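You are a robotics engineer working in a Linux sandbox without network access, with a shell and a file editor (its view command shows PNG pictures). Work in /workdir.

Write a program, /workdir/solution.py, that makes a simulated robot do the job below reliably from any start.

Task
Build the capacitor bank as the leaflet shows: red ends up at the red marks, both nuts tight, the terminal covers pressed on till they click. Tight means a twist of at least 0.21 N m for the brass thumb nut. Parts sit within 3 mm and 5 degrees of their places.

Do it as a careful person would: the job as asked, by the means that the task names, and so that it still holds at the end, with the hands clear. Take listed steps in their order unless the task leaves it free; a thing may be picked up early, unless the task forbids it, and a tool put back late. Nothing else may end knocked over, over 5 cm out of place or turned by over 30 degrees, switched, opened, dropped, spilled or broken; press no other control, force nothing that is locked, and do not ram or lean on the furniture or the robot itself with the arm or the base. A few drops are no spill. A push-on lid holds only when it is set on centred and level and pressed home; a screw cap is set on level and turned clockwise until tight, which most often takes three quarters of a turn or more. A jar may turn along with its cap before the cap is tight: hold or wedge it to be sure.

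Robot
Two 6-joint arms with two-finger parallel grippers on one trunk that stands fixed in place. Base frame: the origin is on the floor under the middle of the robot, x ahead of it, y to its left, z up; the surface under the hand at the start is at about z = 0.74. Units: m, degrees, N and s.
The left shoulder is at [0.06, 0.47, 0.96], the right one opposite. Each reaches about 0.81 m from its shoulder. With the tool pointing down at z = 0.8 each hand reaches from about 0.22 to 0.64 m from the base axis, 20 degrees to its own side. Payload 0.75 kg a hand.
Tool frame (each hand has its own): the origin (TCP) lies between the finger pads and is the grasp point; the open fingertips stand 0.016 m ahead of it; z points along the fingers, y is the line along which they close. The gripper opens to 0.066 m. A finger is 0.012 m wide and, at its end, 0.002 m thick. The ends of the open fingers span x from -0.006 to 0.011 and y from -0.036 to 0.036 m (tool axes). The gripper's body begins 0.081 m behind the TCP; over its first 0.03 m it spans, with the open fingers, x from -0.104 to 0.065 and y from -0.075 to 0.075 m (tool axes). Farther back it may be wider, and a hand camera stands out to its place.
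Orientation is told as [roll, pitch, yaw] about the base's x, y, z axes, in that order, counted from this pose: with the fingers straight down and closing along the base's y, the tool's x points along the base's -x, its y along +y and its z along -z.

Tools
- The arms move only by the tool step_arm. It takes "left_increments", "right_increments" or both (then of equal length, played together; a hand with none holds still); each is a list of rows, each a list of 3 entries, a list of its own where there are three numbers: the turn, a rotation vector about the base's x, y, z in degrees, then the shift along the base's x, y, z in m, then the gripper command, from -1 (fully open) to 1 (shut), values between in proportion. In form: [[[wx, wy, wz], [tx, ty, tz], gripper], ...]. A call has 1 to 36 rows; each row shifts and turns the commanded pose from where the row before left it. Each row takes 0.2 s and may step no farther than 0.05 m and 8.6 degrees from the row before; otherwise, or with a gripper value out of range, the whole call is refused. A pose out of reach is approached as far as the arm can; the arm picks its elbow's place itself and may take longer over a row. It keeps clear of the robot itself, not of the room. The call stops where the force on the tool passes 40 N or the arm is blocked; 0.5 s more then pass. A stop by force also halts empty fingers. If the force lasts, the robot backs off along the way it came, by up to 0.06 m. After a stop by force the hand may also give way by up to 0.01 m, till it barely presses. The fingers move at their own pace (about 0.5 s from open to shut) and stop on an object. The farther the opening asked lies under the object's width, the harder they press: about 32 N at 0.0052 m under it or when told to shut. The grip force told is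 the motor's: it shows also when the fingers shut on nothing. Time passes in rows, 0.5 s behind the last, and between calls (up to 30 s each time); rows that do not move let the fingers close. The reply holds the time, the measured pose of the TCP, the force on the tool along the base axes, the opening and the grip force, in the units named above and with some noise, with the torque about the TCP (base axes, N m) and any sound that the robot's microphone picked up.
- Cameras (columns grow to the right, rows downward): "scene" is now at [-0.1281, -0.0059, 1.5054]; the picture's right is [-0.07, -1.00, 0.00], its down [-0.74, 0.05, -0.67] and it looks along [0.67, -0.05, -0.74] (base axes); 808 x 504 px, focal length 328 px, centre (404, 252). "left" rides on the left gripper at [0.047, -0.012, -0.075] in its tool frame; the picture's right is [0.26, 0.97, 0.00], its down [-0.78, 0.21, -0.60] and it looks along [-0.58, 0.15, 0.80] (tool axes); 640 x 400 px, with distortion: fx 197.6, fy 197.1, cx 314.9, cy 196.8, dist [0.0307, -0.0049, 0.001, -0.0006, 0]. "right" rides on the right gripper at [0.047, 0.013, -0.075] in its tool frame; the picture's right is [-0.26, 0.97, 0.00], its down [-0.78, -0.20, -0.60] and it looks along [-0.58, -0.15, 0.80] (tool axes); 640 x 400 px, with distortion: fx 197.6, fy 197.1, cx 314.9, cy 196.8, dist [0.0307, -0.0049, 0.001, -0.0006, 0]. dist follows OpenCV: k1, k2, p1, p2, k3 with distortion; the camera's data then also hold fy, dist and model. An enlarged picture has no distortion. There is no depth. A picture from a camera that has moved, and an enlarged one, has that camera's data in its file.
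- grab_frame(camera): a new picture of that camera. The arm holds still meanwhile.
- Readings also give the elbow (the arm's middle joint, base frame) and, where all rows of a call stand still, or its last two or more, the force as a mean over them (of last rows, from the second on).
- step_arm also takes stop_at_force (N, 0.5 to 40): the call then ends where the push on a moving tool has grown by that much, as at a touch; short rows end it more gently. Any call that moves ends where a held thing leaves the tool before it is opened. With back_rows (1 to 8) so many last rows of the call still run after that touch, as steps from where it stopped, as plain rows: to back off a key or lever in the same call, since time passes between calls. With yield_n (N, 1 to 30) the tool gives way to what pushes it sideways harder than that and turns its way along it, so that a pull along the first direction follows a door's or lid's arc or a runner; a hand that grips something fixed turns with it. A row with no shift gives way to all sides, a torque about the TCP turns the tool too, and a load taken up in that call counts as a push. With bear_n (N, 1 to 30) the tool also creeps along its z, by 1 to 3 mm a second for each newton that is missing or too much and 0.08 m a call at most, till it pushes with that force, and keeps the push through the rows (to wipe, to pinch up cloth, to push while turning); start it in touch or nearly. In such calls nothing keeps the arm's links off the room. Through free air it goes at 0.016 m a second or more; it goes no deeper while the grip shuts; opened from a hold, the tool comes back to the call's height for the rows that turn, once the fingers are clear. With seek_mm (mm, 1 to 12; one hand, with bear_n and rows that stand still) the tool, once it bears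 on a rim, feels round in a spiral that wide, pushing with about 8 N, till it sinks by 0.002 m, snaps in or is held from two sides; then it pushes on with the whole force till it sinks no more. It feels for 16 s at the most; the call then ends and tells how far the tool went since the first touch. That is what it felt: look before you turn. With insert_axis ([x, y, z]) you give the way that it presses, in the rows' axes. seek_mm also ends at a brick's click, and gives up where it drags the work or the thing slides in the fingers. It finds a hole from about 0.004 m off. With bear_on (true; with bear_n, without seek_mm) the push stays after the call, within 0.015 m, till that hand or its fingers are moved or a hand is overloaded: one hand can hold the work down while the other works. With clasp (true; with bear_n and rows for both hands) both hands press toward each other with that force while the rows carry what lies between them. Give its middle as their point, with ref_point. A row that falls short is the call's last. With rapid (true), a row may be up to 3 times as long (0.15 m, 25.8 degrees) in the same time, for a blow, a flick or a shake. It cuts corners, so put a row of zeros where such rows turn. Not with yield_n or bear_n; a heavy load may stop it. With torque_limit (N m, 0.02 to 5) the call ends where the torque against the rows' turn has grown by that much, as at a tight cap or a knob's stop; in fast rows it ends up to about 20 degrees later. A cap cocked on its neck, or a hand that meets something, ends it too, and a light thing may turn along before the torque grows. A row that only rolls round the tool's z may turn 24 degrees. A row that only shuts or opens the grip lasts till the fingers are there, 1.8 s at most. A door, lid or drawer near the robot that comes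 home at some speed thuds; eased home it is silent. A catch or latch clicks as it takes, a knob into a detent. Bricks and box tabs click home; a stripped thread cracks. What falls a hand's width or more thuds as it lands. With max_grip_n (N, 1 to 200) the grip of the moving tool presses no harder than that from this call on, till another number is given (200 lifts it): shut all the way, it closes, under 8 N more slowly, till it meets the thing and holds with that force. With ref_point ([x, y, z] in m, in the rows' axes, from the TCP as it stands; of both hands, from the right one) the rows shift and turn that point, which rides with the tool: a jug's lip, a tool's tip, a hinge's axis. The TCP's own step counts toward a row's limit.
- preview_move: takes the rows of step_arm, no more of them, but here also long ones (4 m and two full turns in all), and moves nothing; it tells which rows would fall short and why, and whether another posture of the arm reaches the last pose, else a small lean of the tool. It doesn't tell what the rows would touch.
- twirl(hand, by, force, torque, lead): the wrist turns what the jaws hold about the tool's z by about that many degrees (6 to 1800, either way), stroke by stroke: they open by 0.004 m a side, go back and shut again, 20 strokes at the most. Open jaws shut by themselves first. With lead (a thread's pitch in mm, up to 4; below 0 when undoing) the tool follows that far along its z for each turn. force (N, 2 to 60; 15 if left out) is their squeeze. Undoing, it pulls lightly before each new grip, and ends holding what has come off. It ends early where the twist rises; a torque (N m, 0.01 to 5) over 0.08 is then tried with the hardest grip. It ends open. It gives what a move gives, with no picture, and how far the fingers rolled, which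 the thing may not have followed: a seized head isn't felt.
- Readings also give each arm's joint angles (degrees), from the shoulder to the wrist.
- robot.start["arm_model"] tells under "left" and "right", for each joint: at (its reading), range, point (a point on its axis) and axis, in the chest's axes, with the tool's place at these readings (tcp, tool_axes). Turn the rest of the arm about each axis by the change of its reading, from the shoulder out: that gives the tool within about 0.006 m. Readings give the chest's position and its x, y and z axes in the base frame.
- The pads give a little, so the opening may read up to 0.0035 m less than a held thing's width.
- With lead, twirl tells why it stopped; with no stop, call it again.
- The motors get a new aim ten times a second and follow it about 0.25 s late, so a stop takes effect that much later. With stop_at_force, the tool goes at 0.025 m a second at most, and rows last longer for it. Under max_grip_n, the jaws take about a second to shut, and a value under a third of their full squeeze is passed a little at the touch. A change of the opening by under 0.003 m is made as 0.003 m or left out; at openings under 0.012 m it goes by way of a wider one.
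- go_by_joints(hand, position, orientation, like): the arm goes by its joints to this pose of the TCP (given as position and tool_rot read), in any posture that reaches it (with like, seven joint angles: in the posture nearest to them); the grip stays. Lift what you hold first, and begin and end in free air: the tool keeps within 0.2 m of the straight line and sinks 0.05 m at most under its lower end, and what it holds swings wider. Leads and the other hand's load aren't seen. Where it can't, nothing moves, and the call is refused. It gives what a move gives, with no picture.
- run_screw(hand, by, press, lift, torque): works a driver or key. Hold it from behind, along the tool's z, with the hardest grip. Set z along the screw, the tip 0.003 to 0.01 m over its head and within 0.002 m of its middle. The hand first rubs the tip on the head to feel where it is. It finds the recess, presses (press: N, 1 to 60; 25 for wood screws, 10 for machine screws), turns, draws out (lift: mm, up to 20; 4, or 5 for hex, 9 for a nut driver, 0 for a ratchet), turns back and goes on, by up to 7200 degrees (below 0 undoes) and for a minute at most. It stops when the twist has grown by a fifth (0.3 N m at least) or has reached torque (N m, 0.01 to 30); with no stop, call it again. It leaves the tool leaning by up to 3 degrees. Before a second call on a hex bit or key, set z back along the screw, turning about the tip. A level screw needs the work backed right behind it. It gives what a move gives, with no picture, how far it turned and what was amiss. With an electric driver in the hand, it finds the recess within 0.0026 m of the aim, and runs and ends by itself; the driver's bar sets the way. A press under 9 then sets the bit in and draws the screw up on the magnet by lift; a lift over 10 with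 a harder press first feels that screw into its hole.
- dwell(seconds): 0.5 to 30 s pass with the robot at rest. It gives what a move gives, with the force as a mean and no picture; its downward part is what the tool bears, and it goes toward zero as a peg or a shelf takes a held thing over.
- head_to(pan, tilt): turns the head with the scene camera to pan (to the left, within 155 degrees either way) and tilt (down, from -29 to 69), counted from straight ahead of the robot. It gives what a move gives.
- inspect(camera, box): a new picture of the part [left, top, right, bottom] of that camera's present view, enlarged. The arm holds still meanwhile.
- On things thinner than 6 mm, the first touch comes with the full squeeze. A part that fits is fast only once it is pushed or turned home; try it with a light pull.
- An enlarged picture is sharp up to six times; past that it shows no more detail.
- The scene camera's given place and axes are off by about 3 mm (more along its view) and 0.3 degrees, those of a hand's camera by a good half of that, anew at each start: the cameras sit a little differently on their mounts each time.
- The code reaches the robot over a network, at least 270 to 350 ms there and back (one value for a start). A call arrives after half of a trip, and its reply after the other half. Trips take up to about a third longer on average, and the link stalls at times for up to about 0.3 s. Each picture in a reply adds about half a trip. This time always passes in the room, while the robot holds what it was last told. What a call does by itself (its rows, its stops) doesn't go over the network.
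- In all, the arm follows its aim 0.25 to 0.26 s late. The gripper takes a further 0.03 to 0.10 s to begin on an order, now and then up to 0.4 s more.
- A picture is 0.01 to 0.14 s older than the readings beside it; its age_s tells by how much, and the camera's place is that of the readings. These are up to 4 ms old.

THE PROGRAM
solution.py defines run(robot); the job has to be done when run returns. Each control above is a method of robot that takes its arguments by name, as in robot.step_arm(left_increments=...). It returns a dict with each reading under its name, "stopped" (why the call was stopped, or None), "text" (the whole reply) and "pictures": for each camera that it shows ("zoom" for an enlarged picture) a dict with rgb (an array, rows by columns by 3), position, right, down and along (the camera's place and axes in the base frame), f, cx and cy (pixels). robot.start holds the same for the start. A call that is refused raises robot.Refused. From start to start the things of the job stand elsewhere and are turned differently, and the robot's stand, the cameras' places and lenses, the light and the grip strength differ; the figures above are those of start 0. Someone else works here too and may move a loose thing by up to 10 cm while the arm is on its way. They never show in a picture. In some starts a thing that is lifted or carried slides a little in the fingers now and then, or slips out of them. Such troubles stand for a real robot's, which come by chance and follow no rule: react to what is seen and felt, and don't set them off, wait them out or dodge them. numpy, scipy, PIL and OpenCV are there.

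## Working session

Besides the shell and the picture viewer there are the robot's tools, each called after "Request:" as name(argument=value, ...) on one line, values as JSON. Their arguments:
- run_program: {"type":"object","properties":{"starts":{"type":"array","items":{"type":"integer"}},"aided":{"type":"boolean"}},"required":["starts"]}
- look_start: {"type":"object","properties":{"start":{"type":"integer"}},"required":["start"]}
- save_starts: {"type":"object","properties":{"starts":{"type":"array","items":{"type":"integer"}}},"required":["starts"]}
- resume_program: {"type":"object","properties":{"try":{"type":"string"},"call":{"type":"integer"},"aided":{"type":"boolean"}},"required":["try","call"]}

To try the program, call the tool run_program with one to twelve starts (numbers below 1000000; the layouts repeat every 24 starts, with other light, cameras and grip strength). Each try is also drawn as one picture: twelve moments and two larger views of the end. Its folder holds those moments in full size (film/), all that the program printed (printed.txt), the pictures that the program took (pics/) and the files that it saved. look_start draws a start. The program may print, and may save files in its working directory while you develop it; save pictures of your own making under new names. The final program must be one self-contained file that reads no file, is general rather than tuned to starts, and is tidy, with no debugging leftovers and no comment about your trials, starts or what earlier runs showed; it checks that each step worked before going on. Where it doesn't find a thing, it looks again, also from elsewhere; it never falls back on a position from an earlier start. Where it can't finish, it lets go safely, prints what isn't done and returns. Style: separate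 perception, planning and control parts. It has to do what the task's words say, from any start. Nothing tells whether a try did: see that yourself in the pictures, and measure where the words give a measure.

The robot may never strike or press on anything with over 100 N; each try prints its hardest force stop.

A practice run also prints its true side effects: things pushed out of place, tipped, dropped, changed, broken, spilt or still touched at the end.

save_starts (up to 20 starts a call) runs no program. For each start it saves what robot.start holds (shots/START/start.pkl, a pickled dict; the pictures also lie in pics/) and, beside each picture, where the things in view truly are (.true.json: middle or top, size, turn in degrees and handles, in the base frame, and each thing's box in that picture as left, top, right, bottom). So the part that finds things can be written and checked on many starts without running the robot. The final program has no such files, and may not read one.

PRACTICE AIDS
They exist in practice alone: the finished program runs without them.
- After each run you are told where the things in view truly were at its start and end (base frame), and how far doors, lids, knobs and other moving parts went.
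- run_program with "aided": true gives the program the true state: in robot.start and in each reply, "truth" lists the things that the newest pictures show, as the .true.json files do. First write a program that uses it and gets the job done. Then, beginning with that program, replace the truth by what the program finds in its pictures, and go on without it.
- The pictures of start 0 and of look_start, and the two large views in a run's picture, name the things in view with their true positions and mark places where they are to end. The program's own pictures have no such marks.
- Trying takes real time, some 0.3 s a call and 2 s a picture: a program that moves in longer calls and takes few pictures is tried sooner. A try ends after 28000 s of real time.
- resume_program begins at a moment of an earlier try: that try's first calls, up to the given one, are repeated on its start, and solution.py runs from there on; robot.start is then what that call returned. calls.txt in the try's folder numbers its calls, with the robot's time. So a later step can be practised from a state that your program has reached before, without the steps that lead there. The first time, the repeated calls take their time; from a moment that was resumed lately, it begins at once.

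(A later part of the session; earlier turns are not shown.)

```bash
cd /workdir/dev; cat src/70_job.py; grep -n "red cover" -A70 ../runs/051_start104/notes.txt | head -150
```

```text
# ======================================================================================
# Control: the bench as the robot knows it
# ======================================================================================

def seat_slack(part):
    """The play of a part in its seat."""
    yaw, tilt = {"link": (1.0, 0.5), "spacer": (0.2, 0.1), "bar": (0.2, 0.1)}.get(part.kind, (0, 0.5))
    return lying_slack(0.7, yaw, 0.25, tilt)


class Bench:
    """The robot and what it has seen of the table."""

    def __init__(self, robot):
        self.rig = Rig(robot)
        self.holder, self.loose, self.seated = None, [], []
        self.vacated = []   # parts as they lay before they were picked up
        self.missed = None   # the last part that a hand's camera didn't show where it was thought to be
        self.walls = [Body(DECK, np.eye(4))]
        self.play = 0.0   # by how many millimetres the holder may have slid since it was last seen

    @property
    def bodies(self):
        return [self.holder] + self.seated + self.loose if self.holder else []

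    def over_holder(self, part):
        return self.holder.shape.distance(carry(inverse(self.holder.T), part.p) * (1, 1, 0)) < 0.01

    def room(self, arm=None, without=None):
        """What stands in an arm's way; with no arm named, what will once the other one is parked."""
        partner = self.rig.partner(arm).bodies() if arm else []
        return Room([body for body in self.bodies if body is not without] + partner, self.walls)

    def travel(self, arm, goal, opening=None):
        """Takes an arm to a pose through free air. Where its own friction stops it, it sets out again."""
        widest = max(arm.opening, opening or 0)
        for pace in (0.03 if arm.load else 0.04, 0.012, 0.012, 0.012):
            route = plan_route(arm.calibration, self.room(arm), lambda q: arm.bodies(q, widest)[:-1], arm.q,
                               arm.calibration.joints(goal))
            if route is None:
                raise Trouble(f"there is no free way for the {arm.side} arm")
            if opening is not None:
                arm.grip = grip_command(opening)
            arrived = arm.follow(route, pace)
            note("travel", arm.side, len(route), tw(twist_between(goal, arm.T)), "q", arm.q / DEG)  #DEV
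            if arrived:
                break
        else:
            raise Trouble(f"the {arm.side} arm was stopped on its way")
        if arm.adrift:
            arm.anchor()

    def park(self, arm):
        goal = tool_pose((0.24, 0.55 * arm.aside - 0.05, 1.08), -Z, Y)
        if size(twist_between(goal, arm.T)[:3]) > 0.03:
            self.travel(arm, goal)

    def survey(self):
        """Finds all the parts, and with them the scene camera's true pose."""
        self.rig.scene_error = np.eye(4)
        for pan, tilt in ((0, 52), (-6, 48), (6, 56)):
            self.rig.call("head_to", pan=pan, tilt=tilt)
            view = self.rig.panorama(BENCH)
            given, finder = view.T, Finder(view)
            self.holder = next(iter(finder.find("holder", 1, [])), None)
            if self.holder:
                break
        else:
            raise Trouble("the holder isn't in sight")
        self.loose = []
        self.holder.T[2, 3] = rest_poses("holder")[0][2, 3]
        level = lying_slack(8, 2, 0.05, 0.01)
        self.holder.T = turned(self.holder.T, swing(self.holder.axis, Z), self.holder.p)
        refine([view], [self.holder], {view: slack(4, 0.35), self.holder: level})
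        self.walls[1:] = [Body(LEAFLET, pose(self.holder.p))]
        for kind in list(COUNTS)[1:]:
            self.loose += finder.find(kind, COUNTS[kind], self.bodies + self.walls)
        free = {body: lying_slack(5, 3, 0.4, 0.2) for body in self.loose}
        heights = {body: min((T[2, 3] - body.p[2] for T in rest_poses(body.kind)), key=abs) for body in self.loose}
        priors = {body: shifted(body.T, Z * height) for body, height in heights.items()}
        refine([view], self.bodies, {view: slack(4, 0.35), self.holder: level, **free}, self.walls,
               priors={view: given, **priors})
        self.rig.scene_error = view.T @ inverse(given)
        overlay(Trace(view, self.bodies), "survey")  #DEV

    def others(self, *but):
        return [b for b in self.bodies + [a.load for a in self.rig.arms.values() if a.load] if b not in but]

    def track_holder(self, view, reaches):
        """Finds the holder anew in a view of the scene camera, within so many millimetres. Tells whether it did."""
        for reach in reaches:
            probe = Body(self.holder.shape, self.holder.T)
            sliding = lying_slack(reach, reach / 4, 0, 0)
            trace, _ = locate(view, [probe], probe, sliding, self.others(self.holder))
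            note("  tracked", reach, np.round(trace.support(), 2), tw(twist_between(self.holder.T, probe.T)), probe.p * 1e3)  #DEV
            overlay(trace, "track")  #DEV
            if trace.support()[0] > 0.6:
                self.move_holder(probe.T)
                self.play = 0.25
                return True
        return False

    def watch_holder(self):
        """Looks where the holder is, if a touch may have shifted it."""
        if self.play > 0.5:
            self.track_holder(self.rig.close_up("scene", self.holder), (self.play + 1, 12))

    def has_toppled(self, view, cell):
        """Whether a view of the scene camera takes in a cell's seat, but doesn't show the cell standing there."""
        probe = Body(cell.shape, cell.T)
        trace, _ = locate(view, [probe], probe, slack(1.5, 1), self.others(cell))
        share, in_sight = trace.support()
        note("  standing", round(share, 2), round(in_sight))  #DEV
        return share < 0.3 and in_sight > 60

    def strike_toppled(self, view):
        """Strikes off the cells that have fallen over, as they can till the spacer is on. Tells whether any has."""
        if any(part.kind == "spacer" for part in self.seated):
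            return False
        toppled = [part for part in self.seated if part.kind == "cell" and self.has_toppled(view, part)]
        self.seated = [part for part in self.seated if part not in toppled]
        return bool(toppled)

    def survey_again(self):
        """Finds the holder anew, and all loose parts that have been moved or lost."""
        view = self.rig.panorama(WIDER)
        finder = Finder(view)
        if not self.track_holder(view, (4, 15)):
            for holder in finder.find("holder", 1, []):
                self.move_holder(shifted(holder.T, Z * (self.holder.p[2] - holder.p[2])))
            self.unsettle(4)
        self.strike_toppled(view)
        for part in list(self.loose):
            locate(view, [part], part, lying_slack(2, 2, 0.2, 0.2), self.bodies)
            note("  still", part.kind, round(finder.mark(part, self.bodies), 2), part.p)  #DEV
            if finder.mark(part, self.bodies) < least_mark(part.kind):
                self.loose.remove(part)
        self.find_missing(view)

    def look_around(self):
        """Searches from above, with the hands' cameras, for the parts that the scene camera doesn't show."""
        self.loose = [part for part in self.loose if part is not self.missed]
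        for arm, ys in zip((self.rig.right, self.rig.left), np.split(np.linspace(*WIDER[:, 1], 5)[:-1], 2)):
            if arm.load or not any(map(self.missing, COUNTS)):
                continue
            self.travel(arm, tool_pose((0.44, 0.2 * arm.aside - 0.1, 0.98), -Z - 0.2 * X, Y), WIDEST)
            self.take_bearings(arm)
            for corner in itertools.product(np.linspace(*WIDER[:, 0], 3)[:-1], ys):
                area = corner + np.array([(0, 0), np.ptp(WIDER, axis=0) / (2, 4)])
                self.find_missing(self.rig.zoom(arm.side, corners_over(area, 0.05)), area)
            self.park(arm)

    def find_missing(self, view, area=WIDER):
        view.plain = 0.0
        finder = Finder(view)
        for fallen, kind in itertools.product((False, True), COUNTS):
            if self.missing(kind):
                self.loose += finder.find(kind, self.missing(kind), self.bodies + self.walls, area, fallen)
        overlay(Trace(view, self.bodies), "survey")  #DEV

    def missing(self, kind):
        held = [arm.load for arm in self.rig.arms.values() if arm.load]
        return COUNTS[kind] - sum(body.kind == kind for body in self.bodies + held)

    def unsettle(self, play=1.5):
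        """Notes that a touch may have shifted the holder."""
        self.play = max(self.play, play)

    def move_holder(self, T):
        """Notes a new pose of the holder and so of all that it holds."""
        motion = T @ inverse(self.holder.T)
        self.holder.T = T
        for part in self.seated:
            part.T, part.seat = motion @ part.T, motion @ part.seat
        return motion

    def take_bearings(self, arm):
        """Learns from a look at the holder where the hand and the holder truly are. Tells whether that worked."""
        self.watch_holder()
        view, landmarks = self.rig.view(arm.side), [self.holder] + self.seated
        sliding = lying_slack(self.play + 0.05, self.play / 3 + 0.02, 0, 0)
        lever = np.eye(6)
        lever[:3, 3:] = np.cross(np.eye(3), view.T[:3, 3] - self.holder.p).T
        doubt = covariance(arm.calibration.slack(arm.q)) + covariance(lever @ sliding)
        before, basis, poses = view.T, np.linalg.cholesky(doubt), [part.T for part in self.seated]
        case("bearings", view, landmarks, basis, self.others(*landmarks))  #DEV
        free = {view: 3 * basis, **{part: seat_slack(part) for part in self.seated}}
        seats = {part: part.seat for part in self.seated}
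        trace, spread = locate(view, landmarks, view, basis, self.others(*landmarks), free, seats)
        _, in_sight = trace.support()
        note("bearings", arm.side, f"{_:.2f} {in_sight:.0f}", tw(twist_between(before, view.T)), "sd", tw(np.sqrt(np.diag(spread))))  #DEV
        overlay(trace, "bearings")  #DEV
        if not credible(trace) or in_sight < 25:
            note("  NO BEARINGS")  #DEV
            for part, T in zip(self.seated, poses):
                part.T = T
            if in_sight > 60:
                self.unsettle(4)
                self.watch_holder()
            return False
        noise = 2 * spread + covariance(slack(0.1, 0.03))
        slid = -covariance(sliding) @ lever.T @ np.linalg.solve(doubt + noise, twist_between(before, view.T))
        motion, self.play = self.move_holder(nudged(self.holder.T, slid)), 0.0
        arm.calibration.learn(arm.q, motion @ view.camera, noise)
        arm.stands_at(arm.chain.pose(arm.q))
        return True

    def calibrate(self, arm):
        """Looks at the holder from several sides, with the hand rolled, to learn the arm's errors."""
        for x, y, roll, lean in [(-60, 200, 0, 25), (-20, 190, -80, 20), (-100, 130, 60, 25), (-20, 150, 130, 25),
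                                 (-130, 220, -140, 5), (-40, 240, 20, 0)]:
            p = self.holder.p + np.array([x, y + 30 if arm is self.rig.left else 70 - y, 190]) * MM
            out = unit((p - arm.chain.shoulder) * (1, 1, 0))
            forward = turn(np.cross(out, Z) * lean * DEG) @ -Z
            goal = tool_pose(p, forward, turn(Z * arm.aside * -roll * DEG) @ np.cross(Z, out))
            if arm.chain.ease(arm.calibration.joints(goal)) > 0:
                self.travel(arm, goal)
                self.take_bearings(arm)
        note("errors", arm.calibration.errors / arm.calibration.SPREAD, np.sqrt(np.diag(arm.calibration.doubt)) / arm.calibration.SPREAD)  #DEV
22:[12] red cover [1.] 1 [ 0.44 -0.41  0.74]
23-[12] black cover [1.] 1 [ 0.4  -0.47  0.74]
24-[13] travel left 1 [-1.2 -0.1  1.6 -0.2  0.2  0.1] q [-46.37  16.38  93.96  -0.26  44.67  -0.06]
25-[14] bearings left 0.89 112 [ 2.   8.9 -2.1  0.7  2.3  0.9] sd [0.6 0.5 0.7 0.1 0.2 0.1]
26-[15] travel left 1 [0.8 2.1 0.3 0.3 0.2 0.1] q [-45.01  25.48  78.6    1.47  54.17 -79.98]
27-[16] bearings left 0.92 124 [ 0.1 -2.1 -0.7 -0.2 -0.1  0. ] sd [0.4 0.3 0.6 0.1 0.1 0.1]
28-[17] travel left 1 [ 1.1 -1.1  0.8 -0.1 -0.1  0.3] q [-55.89  21.7   85.94   1.74  45.37  56.19]
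29-[18] bearings left 0.89 151 [ 0.9  0.1  0.9 -0.1  0.1  0.1] sd [0.5 0.2 0.4 0.1 0.1 0.1]
30-[19] travel left 1 [ 0.5 -0.5  0.1  0.  -0.   0. ] q [-48.14  28.22  75.53   1.6   49.39 131.99]
31-[20] bearings left 0.94 260 [-0.3  0.5 -2.2 -0.3 -0.1  0. ] sd [0.3 0.2 0.6 0.1 0.1 0. ]
32-[22] travel left 1 [ 0.5 -0.8  1.5 -0.3 -0.2 -0.3] q [ -52.45   16.07   90.82    1.14   65.97 -140.48]
33-[23] bearings left 0.96 45 [-0.   0.9  0.7 -0.   0.   0.1] sd [0.9 0.8 1.2 0.2 0.2 0.3]
34-[24] travel left 1 [-0.3 -0.1  0.6 -0.1  0.   0.1] q [-42.71  28.55  71.07   0.93  78.47  19.5 ]
35-[25] bearings left 0.91 123 [-0.8 -0.1  1.   0.2 -0.1  0.1] sd [0.5 0.4 0.9 0.1 0.1 0.1]
36-[25] errors [ 0.2   0.1   0.25 -0.21  0.82 -0.32  0.88  0.13 -0.02  0.15  0.85 -0.02  0.72  0.5   0.55 -0.48  1.06  0.09] [0.41 0.72 0.71 0.09 0.3  0.13 0.15 0.15 0.77 0.28 0.31 1.   0.14 0.26 0.73 0.69 0.6  0.93]
37-[26] travel left 1 [ 0.8 -0.4  0.1 -0.2  0.   0.1] q [  8.19 -35.14 117.45   0.48  95.59   9.04]
38-[27] travel right 1 [ 0.3  0.8  2.2  0.2 -0.1 -0.2] q [ 31.28  -0.49 116.9   -0.1   38.39   0.42]
39-[28] bearings right 0.94 183 [ 1.6  0.8  0.1  2.1  1.8 -2.8] sd [0.6 0.3 0.3 0.1 0.1 0. ]
40-[29] travel right 1 [-1.1 -1.1  1.5 -0.  -0.   0.3] q [ 30.24   7.94 104.8   -2.33  46.89  77.85]
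41-[30] bearings right 0.87 126 [ 1.3 -3.6 -0.4  0.2  0.1 -0. ] sd [0.5 0.8 0.5 0.2 0.2 0.1]
42-[31] travel right 1 [ 0.5 -0.8 -0.2  0.  -0.1 -0.4] q [ 43.15   1.23 115.27  -2.9   38.05 -57.7 ]
43-[32] bearings right 0.90 102 [-0.7 -0.  -0.4  0.1 -0.3 -0. ] sd [0.7 0.7 1.3 0.2 0.3 0.1]
44-[33] travel right 1 [-0.9  0.3  1.   0.1  0.1  0.1] q [  34.77    9.86  103.55   -2.3    41.32 -133.93]
45-[34] bearings right 0.96 308 [ 0.5  0.3 -0.7 -0.   0.1 -0.1] sd [0.1 0.2 0.3 0.1 0.  0. ]
46-[36] travel right 1 [ 0.9  0.5  1.3  0.2 -0.3  0. ] q [ 35.37  -2.64 115.76  -2.36  61.13 139.04]
47-[37] bearings right 0.96 117 [-0.7 -0.3  0.7  0.   0.1 -0. ] sd [0.5 0.7 0.5 0.1 0.1 0.2]
48-[38] travel right 1 [ 0.2  1.1  0.2  0.2  0.  -0.3] q [ 25.86  12.66  95.92  -2.15  70.85 -20.85]
49-[39] bearings right 0.85 120 [-0.9  0.3 -0.3  0.1 -0.5  0. ] sd [0.7 0.4 0.7 0.1 0.2 0.1]
50-[39] errors [-0.46  0.2  -0.05  0.87  0.16  0.74 -1.15  0.44  0.34 -0.21 -0.07  0.06  0.16 -0.21  0.16  0.29  0.19 -0.18] [0.4  0.69 0.71 0.1  0.3  0.14 0.17 0.16 0.77 0.29 0.31 1.   0.16 0.24 0.63 0.62 0.66 0.93]
51-[40] travel right 2 [ 1.6 -0.   0.8 -0.2 -0.  -0.1] q [ 30.85  36.33  87.1   -2.54  56.23 -60.96]
52-[41] bearings right 0.93 144 [ 0.2  1.1  0.2  0.  -0.3  0.1] sd [0.2 0.1 0.1 0.1 0.2 0. ]
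53-[44]   feel [-0.3 -0.2  0.3 -0.6  0.9 -0.1]
54-[45]   feel [ 2.1  1.2 -1.2 -0.3  0.3  0.3]
55-[46]   feel [ 2.1  1.2 -1.3 -0.2  0.3  0. ]
56-[47]   feel [ 2.2  1.2 -1.3 -0.3  0.3 -0.1]
57-[48]   tracked 2.5 [  0.97 333.73] [-0.1  0.   0.  -0.   0.   0. ] [ 470.94 -127.6   754.02]
58-[49] bearings right 0.88 110 [ 0.  -0.1 -0.2 -0.1 -0.2 -0. ] sd [0.2 0.1 0.1 0.1 0.4 0. ]
59-[49] floor 1.2388963705817213 [-1.97  0.78  0.62]
60-[50] ===== bottom link 1 t=137 real=223
61-[50] take 2.843976381977286 right [ 0.37 -0.06  0.76]
62-[51] travel right 2 [1.1 1.1 0.6 0.5 0.1 0.1] q [ 62.66  37.58  85.74 -32.26  50.93  85.78]
63-[52] bearings right 0.91 96 [-1.6 -1.5 -1.  -0.2 -1.1  0. ] sd [0.4 0.4 0.4 0.1 0.2 0.1]
64-[53] sight right link 0.94 144 [-0.4  0.5 -0.1 -0.   0.3 -0.2] sd [0.1 0.  0.1 0.2 0.1 0. ]
65-[54]   down 0.018 [ 0.5  0.9  0.4  0.3 -0.3 -0. ]
66-[55] sight right link 0.97 142 [-0.7 -0.1  0.1 -0.1 -0.3 -0. ] sd [0.1 0.  0.1 0.2 0.1 0. ]
67-[56]   down 0.007 [-0.3 -1.8 -2.1 -0.5  0.5 -0.2]
68-[57]   down 0.002 [-0.2 -0.5 -0.5 -0.2  0.6 -0. ]
69-[58]   down 0 [-0.2  0.  -0.1 -0.   0.6  0. ]
70-[59] grasp link 22.700000000000003 [-3.4 -7.5  5.8] [-0.1  0.5 -0.2  0.1  0.6 -0.1]
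71-[61] sight right link 0.87 111 [-0.1  0.3  0.5 -0.2  0.3  0.1] sd [0.1 0.  0.1 0.2 0.1 0. ]
72-[62] travel right 3 [-1.5  1.  -0.2 -0.3 -0.   0.2] q [ 42.23  51.85  61.25  20.77  52.13 -61.62]
73-[63] bearings right 0.90 154 [ 1.7  0.3  0.1  0.1  0.  -0.3] sd [0.1 0.1 0.1 0.1 0.1 0.1]
74-[64] sight right link 0.99 110 [ 0.1  0.2 -0.3  0.3  0.7  0. ] sd [0.  0.1 0.1 0.1 0.2 0. ]
75-[66] bearings right 0.89 162 [0.2 0.  0.1 0.1 0.1 0. ] sd [0.  0.1 0.1 0.1 0.1 0.1]
76-[67] sight right link 1.00 111 [ 0.1  0.1 -0.1  0.1 -0.2  0. ] sd [0.  0.1 0.1 0.1 0.2 0. ]
77-[68] aim [0. 0. 0.]
78-[69]   line 0.006500000000000001 [ 0.4 -0.1 -1.   0.8 -0.1 -0.6] [-0.4  0.4  0.4]
79-[70]   line 0.006500000000000001 [ 0.1 -0.3 -1.1 -0.  -0.3 -0.7] [-0.4  0.7 -0.1]
80-[71]   sink 3.0 [0. 0.] [ 2.2  1.   4.7  0.1 -0.  -0. ]
81-[72]   sink 3.0 [0. 0.] [2.2 1.  4.6 0.1 0.1 0.1]
82-[73]   sink 4.2 [0. 0.] [2.1 1.  4.6 0.1 0.1 0.1]
83-[74]   tracked 1.7 [  0.95 391.45] [ 0.1 -0.1  0.  -0.   0.  -0. ] [ 471.   -127.67  754.02]
84-[75] bearings right 0.91 145 [0.1 0.  0.  0.1 0.1 0. ] sd [0.  0.1 0.1 0.1 0.1 0.1]
85-[76] sight right link 0.96 110 [ 0.1  0.2 -0.2 -0.3 -0.  -0. ] sd [0.  0.1 0.1 0.1 0.2 0. ]
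86-[76] held at [2.1 0.9 4.3 0.  0.1 0. ] landing [2.2  0.99 0.  ]
87-[78] bearings right 0.89 158 [ 0.2  0.1 -0.3  0.   0.1  0. ] sd [0.  0.1 0.1 0.1 0.1 0.1]
88-[79] sight right link 0.97 110 [-0.  -0.   0.   0.   0.2 -0. ] sd [0.  0.1 0.1 0.1 0.2 0. ]
89-[79] aim [0. 0. 0.]
90-[80]   line 0.006500000000000001 [0.5 1.8 2.  0.6 1.8 1.9] [0.  0.8 0.1]
91-[81]   line 0.006500000000000001 [-1.3  0.6  1.5 -1.1  0.6  1.9] [-0.4  1.1  0.2]
92-[82]   line 0.006500000000000001 [1.4 0.4 1.5 1.6 0.4 1.9] [-0.3  0.5  0.3]
--
1095:[1158]   still red cover 1.0 [ 0.44 -0.41  0.74]
1096-[1158]   still black cover 1.0 [ 0.4  -0.47  0.74]
1097-[1158] reach right 0.0 155.0
1098-[1159] travel right 1 [-0.7 -0.1 -2.4  0.1  0.1 -0.1] q [21.85 19.98 91.73 -2.03 67.73 -1.28]
1099-[1160] bearings right 0.90 462 [ 0.4  0.3 -0.3  0.1  0.2  0. ] sd [0.3 0.2 0.3 0.1 0.1 0. ]
1100-[1161] sight right nut 0.98 110 [ 0.  -0.1  0.2 -0.3  0.2 -0. ] sd [0.1 0.1 0.2 0.2 0.3 0. ]
1101-[1161] HEIGHT nut 1 0.87
1102-[1163] bearings right 0.91 436 [ 0.2 -0.  -0.3  0.   0.1  0. ] sd [0.3 0.2 0.3 0.1 0.1 0. ]
1103-[1164] sight right nut 0.96 110 [-0.2  0.   0.  -0.2  0.4 -0. ] sd [0.1 0.  0.2 0.2 0.2 0. ]
1104-[1164] HEIGHT nut 1 0.76
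1105-[1166]   feel [-0.2 -0.5 12.7  0.   0.3  0.3]
1106-[1167]   feel [-0.1  0.1 10.5  0.2  0.5  0.2]
1107-[1168]   feel [-0.  -0.3  8.7  0.   0.5  0. ]
1108-[1169]   feel [ 1.3  0.7  7.4  0.2  0.3 -0.1]
1109-[1170]   feel [ 0.4 -0.8  4.3 -0.2  0.7  0. ]
1110-[1171]   feel [ 0.7 -0.6  2.  -0.2  0.8 -0. ]
1111-[1172]   feel [ 1.2 -0.2  0.3 -0.2  0.7 -0. ]
1112-[1173]   feel [ 1.3 -0.2  0.1 -0.1  0.6 -0. ]
1113-[1174]   feel [ 1.4 -0.2 -0.  -0.1  0.6 -0. ]
1114-[1175]   tracked 2.5 [  0.93 227.2 ] [ 0.  -0.1  0.   0.  -0.   0. ] [ 470.73 -127.52  754.02]
1115-[1176] bearings right 0.93 405 [-0.5 -0.3  0.4  0.  -0.1 -0. ] sd [0.2 0.1 0.2 0.1 0.1 0. ]
1116-[1176] floor -0.3256733237815279 [-2.11  0.63  1.49]
1117-[1178] bearings right 0.90 381 [-0.   0.1  0.2 -0.  -0.1 -0. ] sd [0.2 0.1 0.2 0.1 0.1 0. ]
1118-[1179] sight right nut 0.96 111 [ 0.  -0.2  0.1 -0.2  0.2  0. ] sd [0.1 0.  0.1 0.2 0.2 0. ]
1119-[1179] HEIGHT nut 1 0.65
1120-[1179] ===== nut 1 down t=1860 real=3515
1121-[1179] reach left 4.0 155.0
1122-[1180] travel left 1 [ 1.2  0.7  2.5 -0.1 -0.1  0.7] q [-46.1   47.8   42.6    0.96  83.61  -0.61]
1123-[1181] bearings left 0.89 252 [-0.2 -0.2 -0.2  0.1  0.  -0.1] sd [0.3 0.3 0.4 0.1 0.1 0.1]
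1124-[1182] sight left nut 0.98 112 [-0.1  0.1 -0.1  0.1  0.1 -0. ] sd [0.1 0.1 0.2 0.2 0.2 0. ]
1125-[1182] HEIGHT nut 2 -0.06
1126-[1184] bearings left 0.89 239 [-0.2  0.1  0.3 -0.1 -0.1 -0. ] sd [0.3 0.2 0.3 0.1 0.1 0.1]
1127-[1185] sight left nut 0.97 114 [-0.1 -0.  -0.   0.1  0.1  0. ] sd [0.1 0.1 0.2 0.2 0.2 0. ]
1128-[1185] HEIGHT nut 2 -0.07
1129-[1187]   feel [-0.3 -0.7 13.6  0.3  0.2 -0.1]
1130-[1188]   feel [-0.  -1.2 12.2  0.2  0.1 -0.1]
1131-[1189]   feel [-0.2  0.2  7.8  0.8  0.4  0.3]
1132-[1190]   feel [ 0.6 -0.6  6.1  0.7  0.3  0.2]
1133-[1191]   feel [ 0.5 -0.4  4.8  0.8  0.3  0. ]
1134-[1192]   feel [ 0.5 -0.4  1.4  1.   0.5  0. ]
1135-[1193]   feel [-0.1 -0.2  0.3  0.2 -0.4  0.1]
1136-[1194]   feel [ 0.3 -0.9 -0.1  0.  -0.5  0.2]
1137-[1195]   feel [ 0.4 -0.9 -0.1  0.2 -0.5  0.2]
1138-[1196]   feel [ 0.4 -1.  -0.1  0.2 -0.6  0.1]
1139-[1197]   tracked 2.5 [  0.94 214.26] [ 0. -0.  0. -0. -0. -0.] [ 470.8  -127.46  754.02]
1140-[1198] bearings left 0.88 217 [ 0.5  0.2  0.1 -0.1 -0.   0. ] sd [0.2 0.1 0.3 0.1 0.1 0.1]
1141-[1198] floor 0.08847873283313046 [1.77 0.24 0.67]
1142-[1200] bearings left 0.88 236 [-0.1  0.3 -0.3 -0.  -0.   0. ] sd [0.2 0.2 0.3 0.1 0.1 0.1]
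1143-[1201] sight left nut 0.96 112 [ 0.1 -0.1  0.3  0.1  0.1 -0. ] sd [0.1 0.1 0.1 0.2 0.2 0. ]
1144-[1201] HEIGHT nut 2 0.2
1145-[1201] ===== nut 2 down t=1890 real=3581
1146-[1202]   straddle [-0.2 -2.4  4.8 -0.4 -0.3 -0.2]
1147-[1204]   straddle [-0.6 -0.5  1.2  0.5 -0.  -0.2]
1148-[1206]   tracked 2.5 [  0.94 214.29] [-0.1 -0.   0.   0.   0.  -0. ] [ 470.64 -127.51  754.02]
1149-[1207] bearings right 0.88 403 [-0.1 -0.  -0.1 -0.  -0.  -0. ] sd [0.2 0.1 0.3 0.1 0.1 0. ]
1150-[1208] sight right nut 0.98 111 [-0.1 -0.2  0.1 -0.3  0.1  0. ] sd [0.1 0.  0.1 0.2 0.2 0. ]
1151-[1208] HEIGHT nut 1 0.56
1152-[1209]   straddle [-0.8  0.2  4.2 -0.1 -0.6  0.4]
1153-[1211]   straddle [-0.6 -0.3  0.8 -0.3 -0.5  0.4]
1154-[1213] twist nut 1 -27 -28.5 0.32 [-0.   -0.01 -0.01]
1155-[1214] twist nut 1 -19 -20.7 0.34 [-0.1  0.1 -0. ]
1156-[1215] twist nut 1 -11 -12.6 0.42 [-0.1   0.09 -0.01]
1157-[1216] twist nut 1 -3 -4.7 0.39 [-0.2  0.2 -0.1]
1158-[1217] twist nut 1 5 3.1 0.46 [-0.21  0.2  -0.1 ]
1159-[1218] rolled 26.2 [-0.8 -0.3  0.8 -0.3 -0.4  0.5] [ 2.1  2.  -0.4] [-0.02  0.12 -0.12]
1160-[1220]   tracked 2.5 [  0.94 215.89] [-0. -0.  0.  0. -0. -0.] [ 470.62 -127.52  754.02]
1161-[1221] bearings right 0.86 473 [-0.1  0.  -0.  -0.  -0.  -0. ] sd [0.2 0.1 0.2 0.1 0.1 0. ]
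1162-[1222] sight right nut 0.97 114 [-0.1 -0.   0.3 -0.2  0.1  0. ] sd [0.1 0.  0.1 0.2 0.2 0. ]
1163-[1222] HEIGHT nut 1 0.57
1164-[1222] rolled 26.6 [ 0.3  0.2  1.6  0.5 -0.1 -0.2] [-1.1  2.3  0.2] [0.   0.02 0.02]
1165-[1224]   tracked 2.5 [  0.93 216.66] [ 0.1  0.   0.  -0.  -0.  -0. ] [ 470.71 -127.5   754.02]
--
1169:[1228] ===== red cover t=1925 real=3710
1170-[1228] take 1.7902372854465283 right [ 0.44 -0.41  0.74]
1171-[1229] travel left 1 [-0.9 -0.2 -0.7  0.   0.1 -0.6] q [  8.33 -35.32 117.98   0.56  95.31   9.88]
1172-[1230] travel right 3 [-0.1 -1.9  0.1  0.  -0.1 -0. ] q [  -3.39   20.32  120.08   37.25   39.17 -108.46]
1173-[1231] bearings right 0.83 227 [-0.1 -2.4  1.  -0.3 -0.1 -0.3] sd [0.6 0.5 0.4 0.1 0.1 0.3]
1174:[1232] sight right red cover 0.92 112 [ 0.2 -0.8  0.3  0.2 -0.1  1.7] sd [0.  0.1 0.1 0.1 0.1 2.7]
```

```bash
cd /workdir/dev; sed -n 1169,1300p ../runs/051_start104/notes.txt | cut -c1-200; grep -n "seated at" ../runs/05[01]_*/notes.txt | awk -F: '{print $1}' | uniq -c | head -0; for r in ../runs/051_* ../runs/044_*; do [ -f $r/notes.txt ] && awk '/===== red cover/{f=1} f&&/seated at|press |=====/' $r/notes.txt | cut -c1-110 | head -14 | sed "s|^|$(basename $r) |" ; done | grep -v start104 | head -170
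```

```text
[1228] ===== red cover t=1925 real=3710
[1228] take 1.7902372854465283 right [ 0.44 -0.41  0.74]
[1229] travel left 1 [-0.9 -0.2 -0.7  0.   0.1 -0.6] q [  8.33 -35.32 117.98   0.56  95.31   9.88]
[1230] travel right 3 [-0.1 -1.9  0.1  0.  -0.1 -0. ] q [  -3.39   20.32  120.08   37.25   39.17 -108.46]
[1231] bearings right 0.83 227 [-0.1 -2.4  1.  -0.3 -0.1 -0.3] sd [0.6 0.5 0.4 0.1 0.1 0.3]
[1232] sight right red cover 0.92 112 [ 0.2 -0.8  0.3  0.2 -0.1  1.7] sd [0.  0.1 0.1 0.1 0.1 2.7]
[1233]   down 0.018 [-0.2 -1.  -1.   0.  -0.4 -0.2]
[1234] sight right red cover 0.92 111 [ 0.5 -0.3  0.   0.  -0.   0.3] sd [0.  0.1 0.1 0.1 0.1 1.5]
[1235]   down 0.007 [ 0.  -0.7 -0.1  0.3 -0.8 -0.3]
[1236]   down 0.002 [-0.9 -0.2 -0.8  0.4 -0.7 -0.4]
[1237]   down 0 [-0.5  0.6 -0.1 -0.3 -0.7 -0.3]
[1238] grasp red cover 18.9 [-1.   0.6  0.3] [-1.   0.2 -0.1 -0.5 -0.6 -0.2]
[1240] sight right red cover 0.86 88 [ 0.2  0.7  0.3  0.2 -0.8 -0. ] sd [0.  0.1 0.1 0.1 0.1 0.6]
[1241] travel right 2 [-0.1  0.1 -1.4 -0.2  0.   0.3] q [50.54 42.18 56.31 -4.86 56.91  4.34]
[1242] bearings right 0.84 345 [-0.1  0.5  0.5 -0.1  0.2  0.3] sd [0.3 0.4 0.3 0.1 0.1 0.1]
[1243] sight right red cover 0.87 86 [-0.5 -0.5 -0.2 -0.1  0.3 -0. ] sd [0.1 0.1 0.1 0.1 0.1 0.6]
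[1245] bearings right 0.82 352 [ 0.9  0.3  0.1 -0.2  0.3  0.1] sd [0.4 0.4 0.3 0.1 0.2 0.1]
[1246] sight right red cover 0.86 86 [-0.1 -0.   0.  -0.   0.1 -0. ] sd [0.1 0.1 0.1 0.1 0.1 0.6]
[1247] aim [0. 0. 0.]
[1248]   line 0.018000000000000002 [ 0.3 -0.2  0. ] [-0.2  0.3 -0.1]
[1249]   sink 3.0 [0. 0.] [-0.3 -0.2 15.4 -0.4  0.5 -0.1]
[1250]   sink 3.0 [0. 0.] [-0.3 -0.5 11.3 -0.6  0.7  0. ]
[1251]   sink 3.0 [0. 0.] [-0.8 -0.1  5.2 -0.9  0.9  0. ]
[1252]   sink 3.0 [0. 0.] [-0.6  0.1  1.9 -1.   0.9 -0. ]
[1253]   sink 3.0 [0. 0.] [-0.6  0.2  1.7  0.1  0.1 -0.3]
[1254]   sink 4.2 [-0.4  0.1] [-0.1  0.4  1.6 -0.  -0.3  0.2]
[1255]   sink 5.4 [-0.2  0.3] [-0.2  0.6  1.6  0.1 -0.2  0.2]
[1256]   sink 6.6 [-0.2  0.5] [-0.   0.8  1.5  0.  -0.1  0.1]
[1257]   tracked 1.7 [  0.92 228.02] [-0. -0.  0.  0. -0. -0.] [ 470.63 -127.5   754.02]
[1258] bearings right 0.81 340 [-0.3 -0.9  0.7  0.1  0.1  0.1] sd [0.3 0.4 0.3 0.1 0.2 0.1]
[1259] sight right red cover 0.74 86 [-0.1 -0.1  0.1 -0.1 -0.  -0. ] sd [0.1 0.1 0.1 0.1 0.1 0.6]
[1259] held at [-0.5  0.2  1.8 -0.  -0.1  0.1] landing [-0.33 -0.24  0.  ]
[1260]   ! step_arm None ['heard: snap']
[1260] press 6 [ 6.3  7.1 15.1] [468.25   0.64 880.36]
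[1264]   tracked 2.5 [  0.92 242.  ] [ 0. -0.  0. -0.  0.  0.] [ 470.71 -127.44  754.02]
[1265] bearings right 0.83 341 [ 1.   0.1  0.7 -0.1  0.4 -0.1] sd [0.4 0.4 0.3 0.1 0.2 0.1]
[1266] sight right red cover 0.86 116 [-1.7 -0.6  1.7 -0.1  0.2  0. ] sd [0.1 0.1 0.1 0.1 0.1 1.5]
[1266] seated at [-2.87 -0.55  1.54] 0.0
[1267] sight right red cover 0.88 116 [-0.  -0.   0.   0.1 -0.   0. ] sd [0.1 0.  0.1 0.1 0.1 2. ]
[1268]   down 0.018 [-1.3 -0.4 -1.1  0.2  0.4  0.1]
[1269] sight right red cover 0.84 112 [ 0.1  0.  -0.5 -0.1  0.   0. ] sd [0.1 0.1 0.1 0.1 0.1 0.7]
[1270]   down 0.007 [0.5 0.3 0.9 0.  0.  0.1]
[1271]   down 0.002 [0.3 0.6 1.5 0.1 0.2 0.1]
[1272]   down 0 [ 0.6 -0.3 -0.2 -0.4  0.3  0.2]
[1273] grasp red cover 18.599999999999998 [3.7 4.6 7.8] [ 0.2  0.1 -0.5 -0.4  0.3  0.2]
[1275] travel right 1 [ -4.6  -7.1 -23.5  -2.5   2.4  -0.4] q [50.34 43.74 57.12 -4.92 57.78  4.8 ]
[1276] bearings right 0.47 376 [ 0.1  1.7 -3.  -1.3  0.1  0.1] sd [0.5 0.5 0.5 0.2 0.2 0.1]
[1277] sight right red cover 0.87 82 [ 0.8  1.4 -0.1  4.8 -2.5  0.1] sd [0.1 0.  0.1 0.1 0.1 0.6]
[1278]   ! step_arm stopped in row 6 (right hand): the force on the tool passed its limit at 40 N (the readings are from after the stop); the commanded pose is now the measured one ['stopped in row 6 
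[1279] bearings right 0.29 334 [ 0.9  0.5  1.7  0.5  0.5 -0.8] sd [0.5 0.5 0.6 0.2 0.3 0.2]
[1279]   NO BEARINGS
[1280]   tracked 5 [  0.85 252.  ] [-4.8 -1.1  0.   0.  -0.   1.4] [ 465.87 -128.52  754.02]
[1281] sight right red cover 0.80 82 [ 0.6  0.2 -0.2  0.7 -2.3  0. ] sd [0.1 0.  0.1 0.1 0.1 0.6]
[1282]   ! step_arm stopped in row 6 (right hand): the force on the tool passed its limit at 40 N (the readings are from after the stop); the commanded pose is now the measured one ['stopped in row 6 
[1282] aim [0. 0. 0.]
[1283]   ! step_arm stopped in row 5 (right hand): the force on the tool passed its limit at 40 N (the readings are from after the stop); the commanded pose is now the measured one ['stopped in row 5 
[1283]   line 0.018000000000000002 [ -8.9  -2.5 -17.5] [-1.6  1.   0.2]
[1284]   ! step_arm stopped in row 5 (right hand): the force on the tool passed its limit at 40 N (the readings are from after the stop); the commanded pose is now the measured one ['stopped in row 5 
[1284]   line 0.018000000000000002 [ -9.3  -2.5 -17.7] [-1.9  1.4  0.4]
[1285]   line 0.018000000000000002 [ -5.   -2.9 -15.6] [-1.4  0.9 -0.1]
[1286]   line 0.018000000000000002 [ -1.   -3.8 -13.4] [-1.5  0.1 -0.7]
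[1287]   line 0.018000000000000002 [ -0.6  -3.8 -13.2] [-1.2  0.3 -0.4]
[1288]   sink 3.0 [0. 0.] [ 2.2 -1.6  0.3 -0.5  0.1  0.1]
[1289]   sink 3.0 [0. 0.] [ 2.8 -1.4  0.2 -0.4 -0.1  0.1]
[1290]   tracked 1.7 [  0.92 223.86] [ 3.   0.1  0.  -0.   0.  -0.9] [ 468.9  -128.44  754.02]
[1291] bearings right 0.85 342 [ 0.9  0.6  0.5  0.1  0.1 -0.1] sd [0.4 0.3 0.3 0.1 0.2 0.1]
[1292] sight right red cover 0.86 82 [-0.3 -0.2 -0.1 -0.3  0.4 -0. ] sd [0.1 0.  0.1 0.1 0.1 0.6]
[1292] held at [ 2.5 -0.9  0.6 -0.4  0.4 -0. ] landing [ 2.2  -1.63  0.  ]
[1293] press 6 [0.3 1.4 5. ] [466.2    0.81 880.42]
[1294] press 10 [10.5 15.  13.6] [466.21   0.71 880.42]
[1295] press 14 [10.2 12.5 16.5] [466.14   0.59 880.41]
[1296] press 18 [17.9 21.3 22.3] [466.08   0.46 880.3 ]
[1302]   tracked 2.5 [  0.92 241.78] [ 0.1  0.3  0.   0.   0.  -0.1] [ 468.87 -128.3   754.02]
[1303] bearings right 0.86 312 [ 1.5  0.5  0.6 -0.   0.4 -0.1] sd [0.5 0.4 0.4 0.1 0.2 0.2]
[1304] sight right red cover 0.90 114 [-1.2 -0.5  1.2 -0.1 -0.1 -0.2] sd [0.1 0.  0.1 0.1 0.1 1.5]
[1304] seated at [-1.9  -0.9   1.08] 0.3
[1305] travel right 1 [ 2.5  0.7 22.  -0.5 -2.8  0.1] q [-36.09 -27.69 108.53  -0.94  95.64 -37.96]
[1307] travel left 1 [ 1.4  0.2  0.5 -0.2 -0.2  0.3] q [-50.37  42.7   54.3    2.94  60.96  -5.29]
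[1309] bearings left 0.87 706 [-0.8 -0.1  0.8  0.1 -0.1  0. ] sd [0.2 0.1 0.2 0.  0.1 0. ]
[1313] press 3 [ 4.2 -5.  12.3] [463.8    5.94 896.41]
[1314] press 8 [ 4.7 -5.4 18.3] [463.8    6.04 896.21]
[1315] press 14 [-1.8  3.2 20.9] [463.79   6.13 896.12]
[1316]   ! step_arm stopped in row 10 (left hand): the force on the tool passed its limit at 40 N (the readings are from after the stop); the commanded pose is now the measured one ['stopped in row 10
[1316] press 20 [-2.8  3.2 -0.8] [462.68   6.02 896.74]
[1317] press 25 [  9.4 -11.6  30.2] [461.63   7.92 895.21]
[1318]   ! step_arm stopped in row 3 (left hand): the force on the tool passed its limit at 40 N (the readings are from after the stop); the commanded pose is now the measured one ['stopped in row 3 (
[1318] press 30 [-1.6  2.1 -0.2] [461.34   7.92 895.9 ]
[1320] travel left 1 [ 3.2 -4.1 13.3 -1.2 -1.2  0.1] q [-50.48  42.4   52.8    3.    61.35  -5.18]
[1322]   tracked 2.5 [  0.93 239.26] [ 0.1  0.1  0.   0.   0.  -0. ] [ 468.86 -128.3   754.02]
[1323] bearings left 0.88 702 [-0.5 -0.1  0.3  0.  -0.1 -0. ] sd [0.2 0.1 0.2 0.  0.1 0. ]
[1327] press 3 [-3.8  6.   6.6] [464.76   5.48 896.67]
[1328] press 8 [-5.7  8.7 13.3] [464.85   5.58 896.48]
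[1329] press 14 [ 11.1 -11.   26.1] [464.94   5.57 895.98]
[1330] press 20 [-1.4  3.  27.3] [464.73   5.86 895.9 ]
[1331]   ! step_arm stopped in row 6 (left hand): the force on the tool passed its limit at 40 N (the readings are from after the stop); the commanded pose is now the measured one ['stopped in row 6 (
[1331] press 25 [-1.7  3.6  1.2] [464.44   5.66 896.89]
[1332]   ! step_arm stopped in row 32 (left hand): the force on the tool passed its limit at 40 N (the readings are from after the stop); the commanded pose is now the measured one ['stopped in row 32
[1332] press 30 [-5.3  4.9 -0.4] [463.82   6.46 896.92]
[1334] travel left 1 [ 1.4 -3.8 13.8 -1.3 -1.  -0.4] q [-50.4   42.1   53.24   2.43  61.26  -4.47]
[1336]   tracked 2.5 [  0.93 240.38] [-0.1  0.   0.  -0.   0.   0. ] [ 468.83 -128.27  754.02]
[1337] bearings left 0.87 706 [ 0.2 -0.2  0.1  0.1 -0.  -0. ] sd [0.2 0.1 0.2 0.  0.1 0. ]
[1341] press 3 [-0.1  0.6  8.9] [466.33   4.66 896.56]
[1342] press 8 [  9.3 -11.3  21.6] [466.33   4.56 896.36]
[1343] press 14 [-2.7  4.1 22. ] [466.22   4.75 896.27]
[1344]   ! step_arm stopped in row 10 (left hand): the force on the tool passed its limit at 40 N (the readings are from after the stop); the commanded pose is now the measured one ['stopped in row 10
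[1344] press 20 [-4.5  5.1  1.5] [465.92   4.65 896.87]
[1345]   ! step_arm stopped in row 35 (left hand): the force on the tool passed its limit at 40 N (the readings are from after the stop); the commanded pose is now the measured one ['stopped in row 35
[1345] press 25 [-2.9  4.1  1.8] [465.41   5.45 896.57]
[1346]   ! step_arm stopped in row 35 (left hand): the force on the tool passed its limit at 40 N (the readings are from after the stop); the commanded pose is now the measured one ['stopped in row 35
[1346] press 30 [-4.1  3.8  1.7] [464.79   6.34 896.89]
[1347] TROUBLE the red cover doesn't click
[1347] ===== trouble t=2161 real=4408
[1352] travel right 1 [-0.3  0.8  1.2 -0.1 -0.  -0.3] q [-35.29 -26.89 111.9   -2.29  94.03 -36.98]
[1354] travel left 1 [ 0.9  0.8 -2.7 -0.1  0.8 -0.1] q [  8.64 -34.37 117.91   0.47  95.06   9.68]
[1362]   tracked 4 [  0.91 191.84] [-0.1  0.   0.   0.   0.  -0. ] [ 468.68 -128.2   754.02]
[1362]   still black cover 1.0 [ 0.4  -0.47  0.74]
[1363] travel left 1 [ 1.7 -0.6  0.1 -0.1 -0.2  0.3] q [-50.31  43.02  53.88   2.83  61.15  -5.27]
[1364] bearings left 0.87 700 [-0.  -0.1  0.6  0.  -0.   0. ] sd [0.2 0.1 0.2 0.  0.1 0. ]
[1368] press 3 [0.6 0.9 9.6] [464.75   5.98 897.02]
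[1369] press 8 [ 3.3 -1.7 18. ] [464.84   5.98 896.93]
[1370] press 14 [ 3.8 -3.3 22.6] [464.83   6.17 896.93]
[1371] press 20 [ 12.5 -14.1  35. ] [464.92   6.27 896.74]
[1372]   ! step_arm stopped in row 2 (left hand): the force on the tool passed its limit at 40 N (the readings are from after the stop); the commanded pose is now the measured one ['stopped in row 2 (
[1372] press 25 [-2.9  2.4  0.3] [464.52   6.36 897.93]
[1373]   ! step_arm stopped in row 32 (left hand): the force on the tool passed its limit at 40 N (the readings are from after the stop); the commanded pose is now the measured one ['stopped in row 32
[1373] press 30 [-2.8  2.5  0.2] [464.22   6.76 897.53]
[1375] travel left 1 [ 1.2 -2.1  7.4 -0.7 -0.7  0.2] q [-50.43  42.32  54.02   2.8   60.9   -5.26]
[1377]   tracked 2.5 [  0.93 235.96] [ 0.1 -0.   0.   0.  -0.   0. ] [ 468.75 -128.2   754.02]
[1378] bearings left 0.87 704 [ 0.5  0.   0.1  0.   0.1 -0. ] sd [0.2 0.1 0.2 0.  0.1 0. ]
[1382] press 3 [-5.9  7.2  8.8] [463.45   6.51 897.34]
[1383] press 8 [ 0.7  1.2 16.2] [463.45   6.61 897.14]
[1384] press 14 [ 0.   3.2 20.9] [463.45   6.71 896.94]
051_start100 [1143] ===== red cover t=1735 real=3374
051_start100 [1178] press 6 [ 9.8 15.4 17. ] [413.26  49.07 880.68]
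051_start100 [1179] press 10 [ 8.1 11.8 20.2] [412.69  48.67 879.8 ]
051_start100 [1185] seated at [-1.69 -1.07  0.63] 0.3
051_start100 [1185] ===== black cover t=1802 real=3506
051_start100 [1227] seated at [-0.16 -0.16  1.1 ] 0.3
051_start100 [1227] ===== clearing the hands t=1856 real=3604
051_start100 [1228] ===== END t=1862 real=3607
051_start102 [1220] ===== red cover t=1855 real=3482
051_start102 [1258] press 6 [ 4.5  4.5 13.6] [418.26  51.68 879.79]
051_start102 [1264] seated at [-1.83 -1.65  1.12] 0.1
051_start102 [1264] ===== black cover t=1920 real=3597
051_start102 [1299] press 6 [ 5.2  3.  13.9] [ 418.93 -205.92  879.46]
051_start102 [1300] press 10 [-5.7 -5.3 16. ] [ 418.84 -205.92  879.26]
051_start102 [1301] press 14 [ 3.8  2.3 21.9] [ 418.34 -205.82  878.87]
051_start102 [1302] press 18 [-4.6 -4.5 20.2] [ 418.13 -206.22  877.09]
051_start102 [1308] seated at [-0.87 -1.02 -0.13] 0.2
051_start102 [1308] ===== clearing the hands t=1980 real=3741
051_start102 [1309] ===== END t=1986 real=3743
051_start103 [1261] ===== red cover t=1937 real=3849
051_start103 [1318] press 6 [-2.2 -2.1 11.4] [468.25  -1.35 880.35]
051_start103 [1319] press 10 [ 7.3  8.1 19.9] [468.03  -1.52 880.26]
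051_start103 [1320] press 14 [ 4.8  5.2 22.6] [468.01  -1.86 879.42]
051_start103 [1326] seated at [-1.59 -0.49  1.  ] 0.2
051_start103 [1326] ===== black cover t=2030 real=4090
051_start103 [1360] press 6 [-2.5 -0.4 14.2] [ 473.22 -259.89  877.6 ]
051_start103 [1361] press 10 [ 3.5  1.8 21. ] [ 473.24 -259.7   877.32]
051_start103 [1362] press 14 [ 2.6  0.6 24.3] [ 473.16 -259.98  875.34]
051_start103 [1368] seated at [-1.05  0.11  0.71] 0.5
051_start103 [1368] ===== clearing the hands t=2093 real=4212
051_start103 [1369] ===== END t=2099 real=4215
051_start106 [1224] ===== red cover t=1930 real=3761
051_start106 [1260] press 6 [ 2.4  2.6 14.3] [469.98  -1.84 881.25]
051_start106 [1261] press 10 [ 6.4  6.9 15.7] [469.38  -2.33 880.45]
051_start106 [1267] seated at [-1.38 -1.17  0.91] 0.2
051_start106 [1267] ===== black cover t=1999 real=3897
051_start106 [1303] press 6 [ 1.7  1.1 16.1] [ 472.63 -259.81  877.41]
051_start106 [1309] seated at [-0.72  0.03  0.28] 0.4
051_start106 [1309] ===== clearing the hands t=2058 real=4011
051_start106 [1310] ===== END t=2064 real=4013
051_start112 [1277] ===== red cover t=1968 real=4016
051_start112 [1334] press 6 [-0.7 -1.  10.6] [470.35  -3.61 878.85]
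051_start112 [1340] seated at [-2.12 -1.33  0.71] 0.3
051_start112 [1340] ===== black cover t=2062 real=4230
051_start112 [1373] press 6 [ 5.8  2.5 17.9] [ 472.43 -259.2   877.41]
051_start112 [1379] seated at [1.22 1.23 0.54] 0.4
051_start112 [1379] ===== clearing the hands t=2116 real=4344
051_start112 [1380] ===== END t=2123 real=4346
051_start116 [1223] ===== red cover t=1897 real=3794
051_start116 [1253] press 6 [ 4.1  5.7 13.8] [469.46  46.84 880.36]
051_start116 [1259] seated at [-0.6  -1.92  0.35] 0.2
051_start116 [1259] ===== black cover t=1956 real=3905
051_start116 [1291] press 6 [ 1.  -0.7 15.9] [ 472.59 -207.5   879.65]
051_start116 [1292] press 10 [-1.4 -1.6 19.7] [ 472.49 -207.9   878.74]
051_start116 [1298] seated at [ 0.39 -0.02  0.12] 0.2
051_start116 [1298] ===== clearing the hands t=2015 real=4022
051_start116 [1299] ===== END t=2021 real=4025
051_start118 [1170] ===== red cover t=1830 real=3551
051_start118 [1218] press 6 [-8.8 -9.7  9.3] [472.04  -2.59 881.16]
051_start118 [1224] seated at [-0.33 -1.47  0.4 ] 0.1
051_start118 [1224] ===== black cover t=1911 real=3715
051_start118 [1255] press 6 [ 6.5  1.9 15.7] [ 478.02 -260.47  879.28]
051_start118 [1256] press 10 [10.9  4.7 24. ] [ 478.12 -260.97  878.07]
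051_start118 [1262] seated at [-1.34 -0.43  0.34] 0.1
051_start118 [1262] ===== clearing the hands t=1968 real=3820
051_start118 [1263] ===== END t=1975 real=3823
051_start119 [1196] ===== red cover t=1932 real=3992
051_start119 [1240] press 6 [ 9.9 13.6 17.3] [423.6   50.25 880.63]
051_start119 [1241] press 10 [-0.1  0.7 17.7] [423.59  50.06 880.54]
051_start119 [1242] press 14 [ 9.2 11.4 24.6] [423.29  49.58 879.14]
051_start119 [1248] seated at [-1.4  -1.55  1.09] 0.1
051_start119 [1248] ===== black cover t=2010 real=4169
051_start119 [1314] press 6 [ 1.8  0.7 17. ] [ 427.79 -206.3   878.82]
051_start119 [1320] seated at [-1.05 -0.05  1.39] 0.4
051_start119 [1320] ===== clearing the hands t=2104 real=4377
051_start119 [1321] ===== END t=2111 real=4379
051_start97 [1265] ===== red cover t=2054 real=3951
051_start97 [1296] press 6 [-0.4 -1.1 13.7] [467.55   0.4  880.59]
051_start97 [1297] press 10 [ 4.4  5.  18.8] [467.15  -0.38 879.67]
051_start97 [1303] seated at [1.25 0.55 0.33] 0.2
051_start97 [1303] ===== black cover t=2120 real=4088
051_start97 [1334] press 6 [-6.4 -3.4 12.2] [ 471.03 -257.01  877.58]
051_start97 [1340] seated at [-2.15 -0.18 -0.11] 0.2
051_start97 [1340] ===== clearing the hands t=2173 real=4193
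051_start97 [1341] ===== END t=2180 real=4196
051_start98 [1202] ===== red cover t=1899 real=3854
051_start98 [1234] press 6 [-1.5 -1.  11.3] [471.07  -7.3  880.21]
051_start98 [1235] press 10 [ 8.5  9.4 20.2] [470.68  -7.72 879.83]
051_start98 [1236] press 14 [ 6.1  8.3 21.3] [470.55  -7.65 878.8 ]
051_start98 [1242] seated at [-0.74 -1.19  0.86] 0.1
051_start98 [1242] ===== black cover t=1969 real=4000
051_start98 [1279] press 6 [-4.2 -2.  13.9] [ 474.34 -262.8   878.05]
051_start98 [1280] press 10 [ 5.8  3.6 23.9] [ 473.85 -262.81  876.97]
051_start98 [1286] seated at [-0.07  0.36  1.09] 0.2
051_start98 [1286] ===== clearing the hands t=2030 real=4142
051_start98 [1287] ===== END t=2036 real=4144
051_start99 [1165] ===== red cover t=1824 real=3349
051_start99 [1207] press 6 [ -9.  -10.3  10.1] [465.88   0.31 879.03]
051_start99 [1208] press 10 [ 7.6  9.8 20.4] [465.88   0.3  877.63]
051_start99 [1214] seated at [-0.6  -1.59  0.46] 0.2
051_start99 [1214] ===== black cover t=1894 real=3477
051_start99 [1243] press 6 [ 6.4  4.2 15.7] [ 468.98 -256.91  878.71]
051_start99 [1244] press 10 [-2.8 -1.4 17.6] [ 468.48 -257.01  878.62]
051_start99 [1245] press 14 [ 5.9  3.2 22.5] [ 468.58 -257.11  877.52]
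051_start99 [1251] seated at [-2.02 -0.84  0.04] 0.2
051_start99 [1251] ===== clearing the hands t=1946 real=3574
051_start99 [1252] ===== END t=1953 real=3577
```

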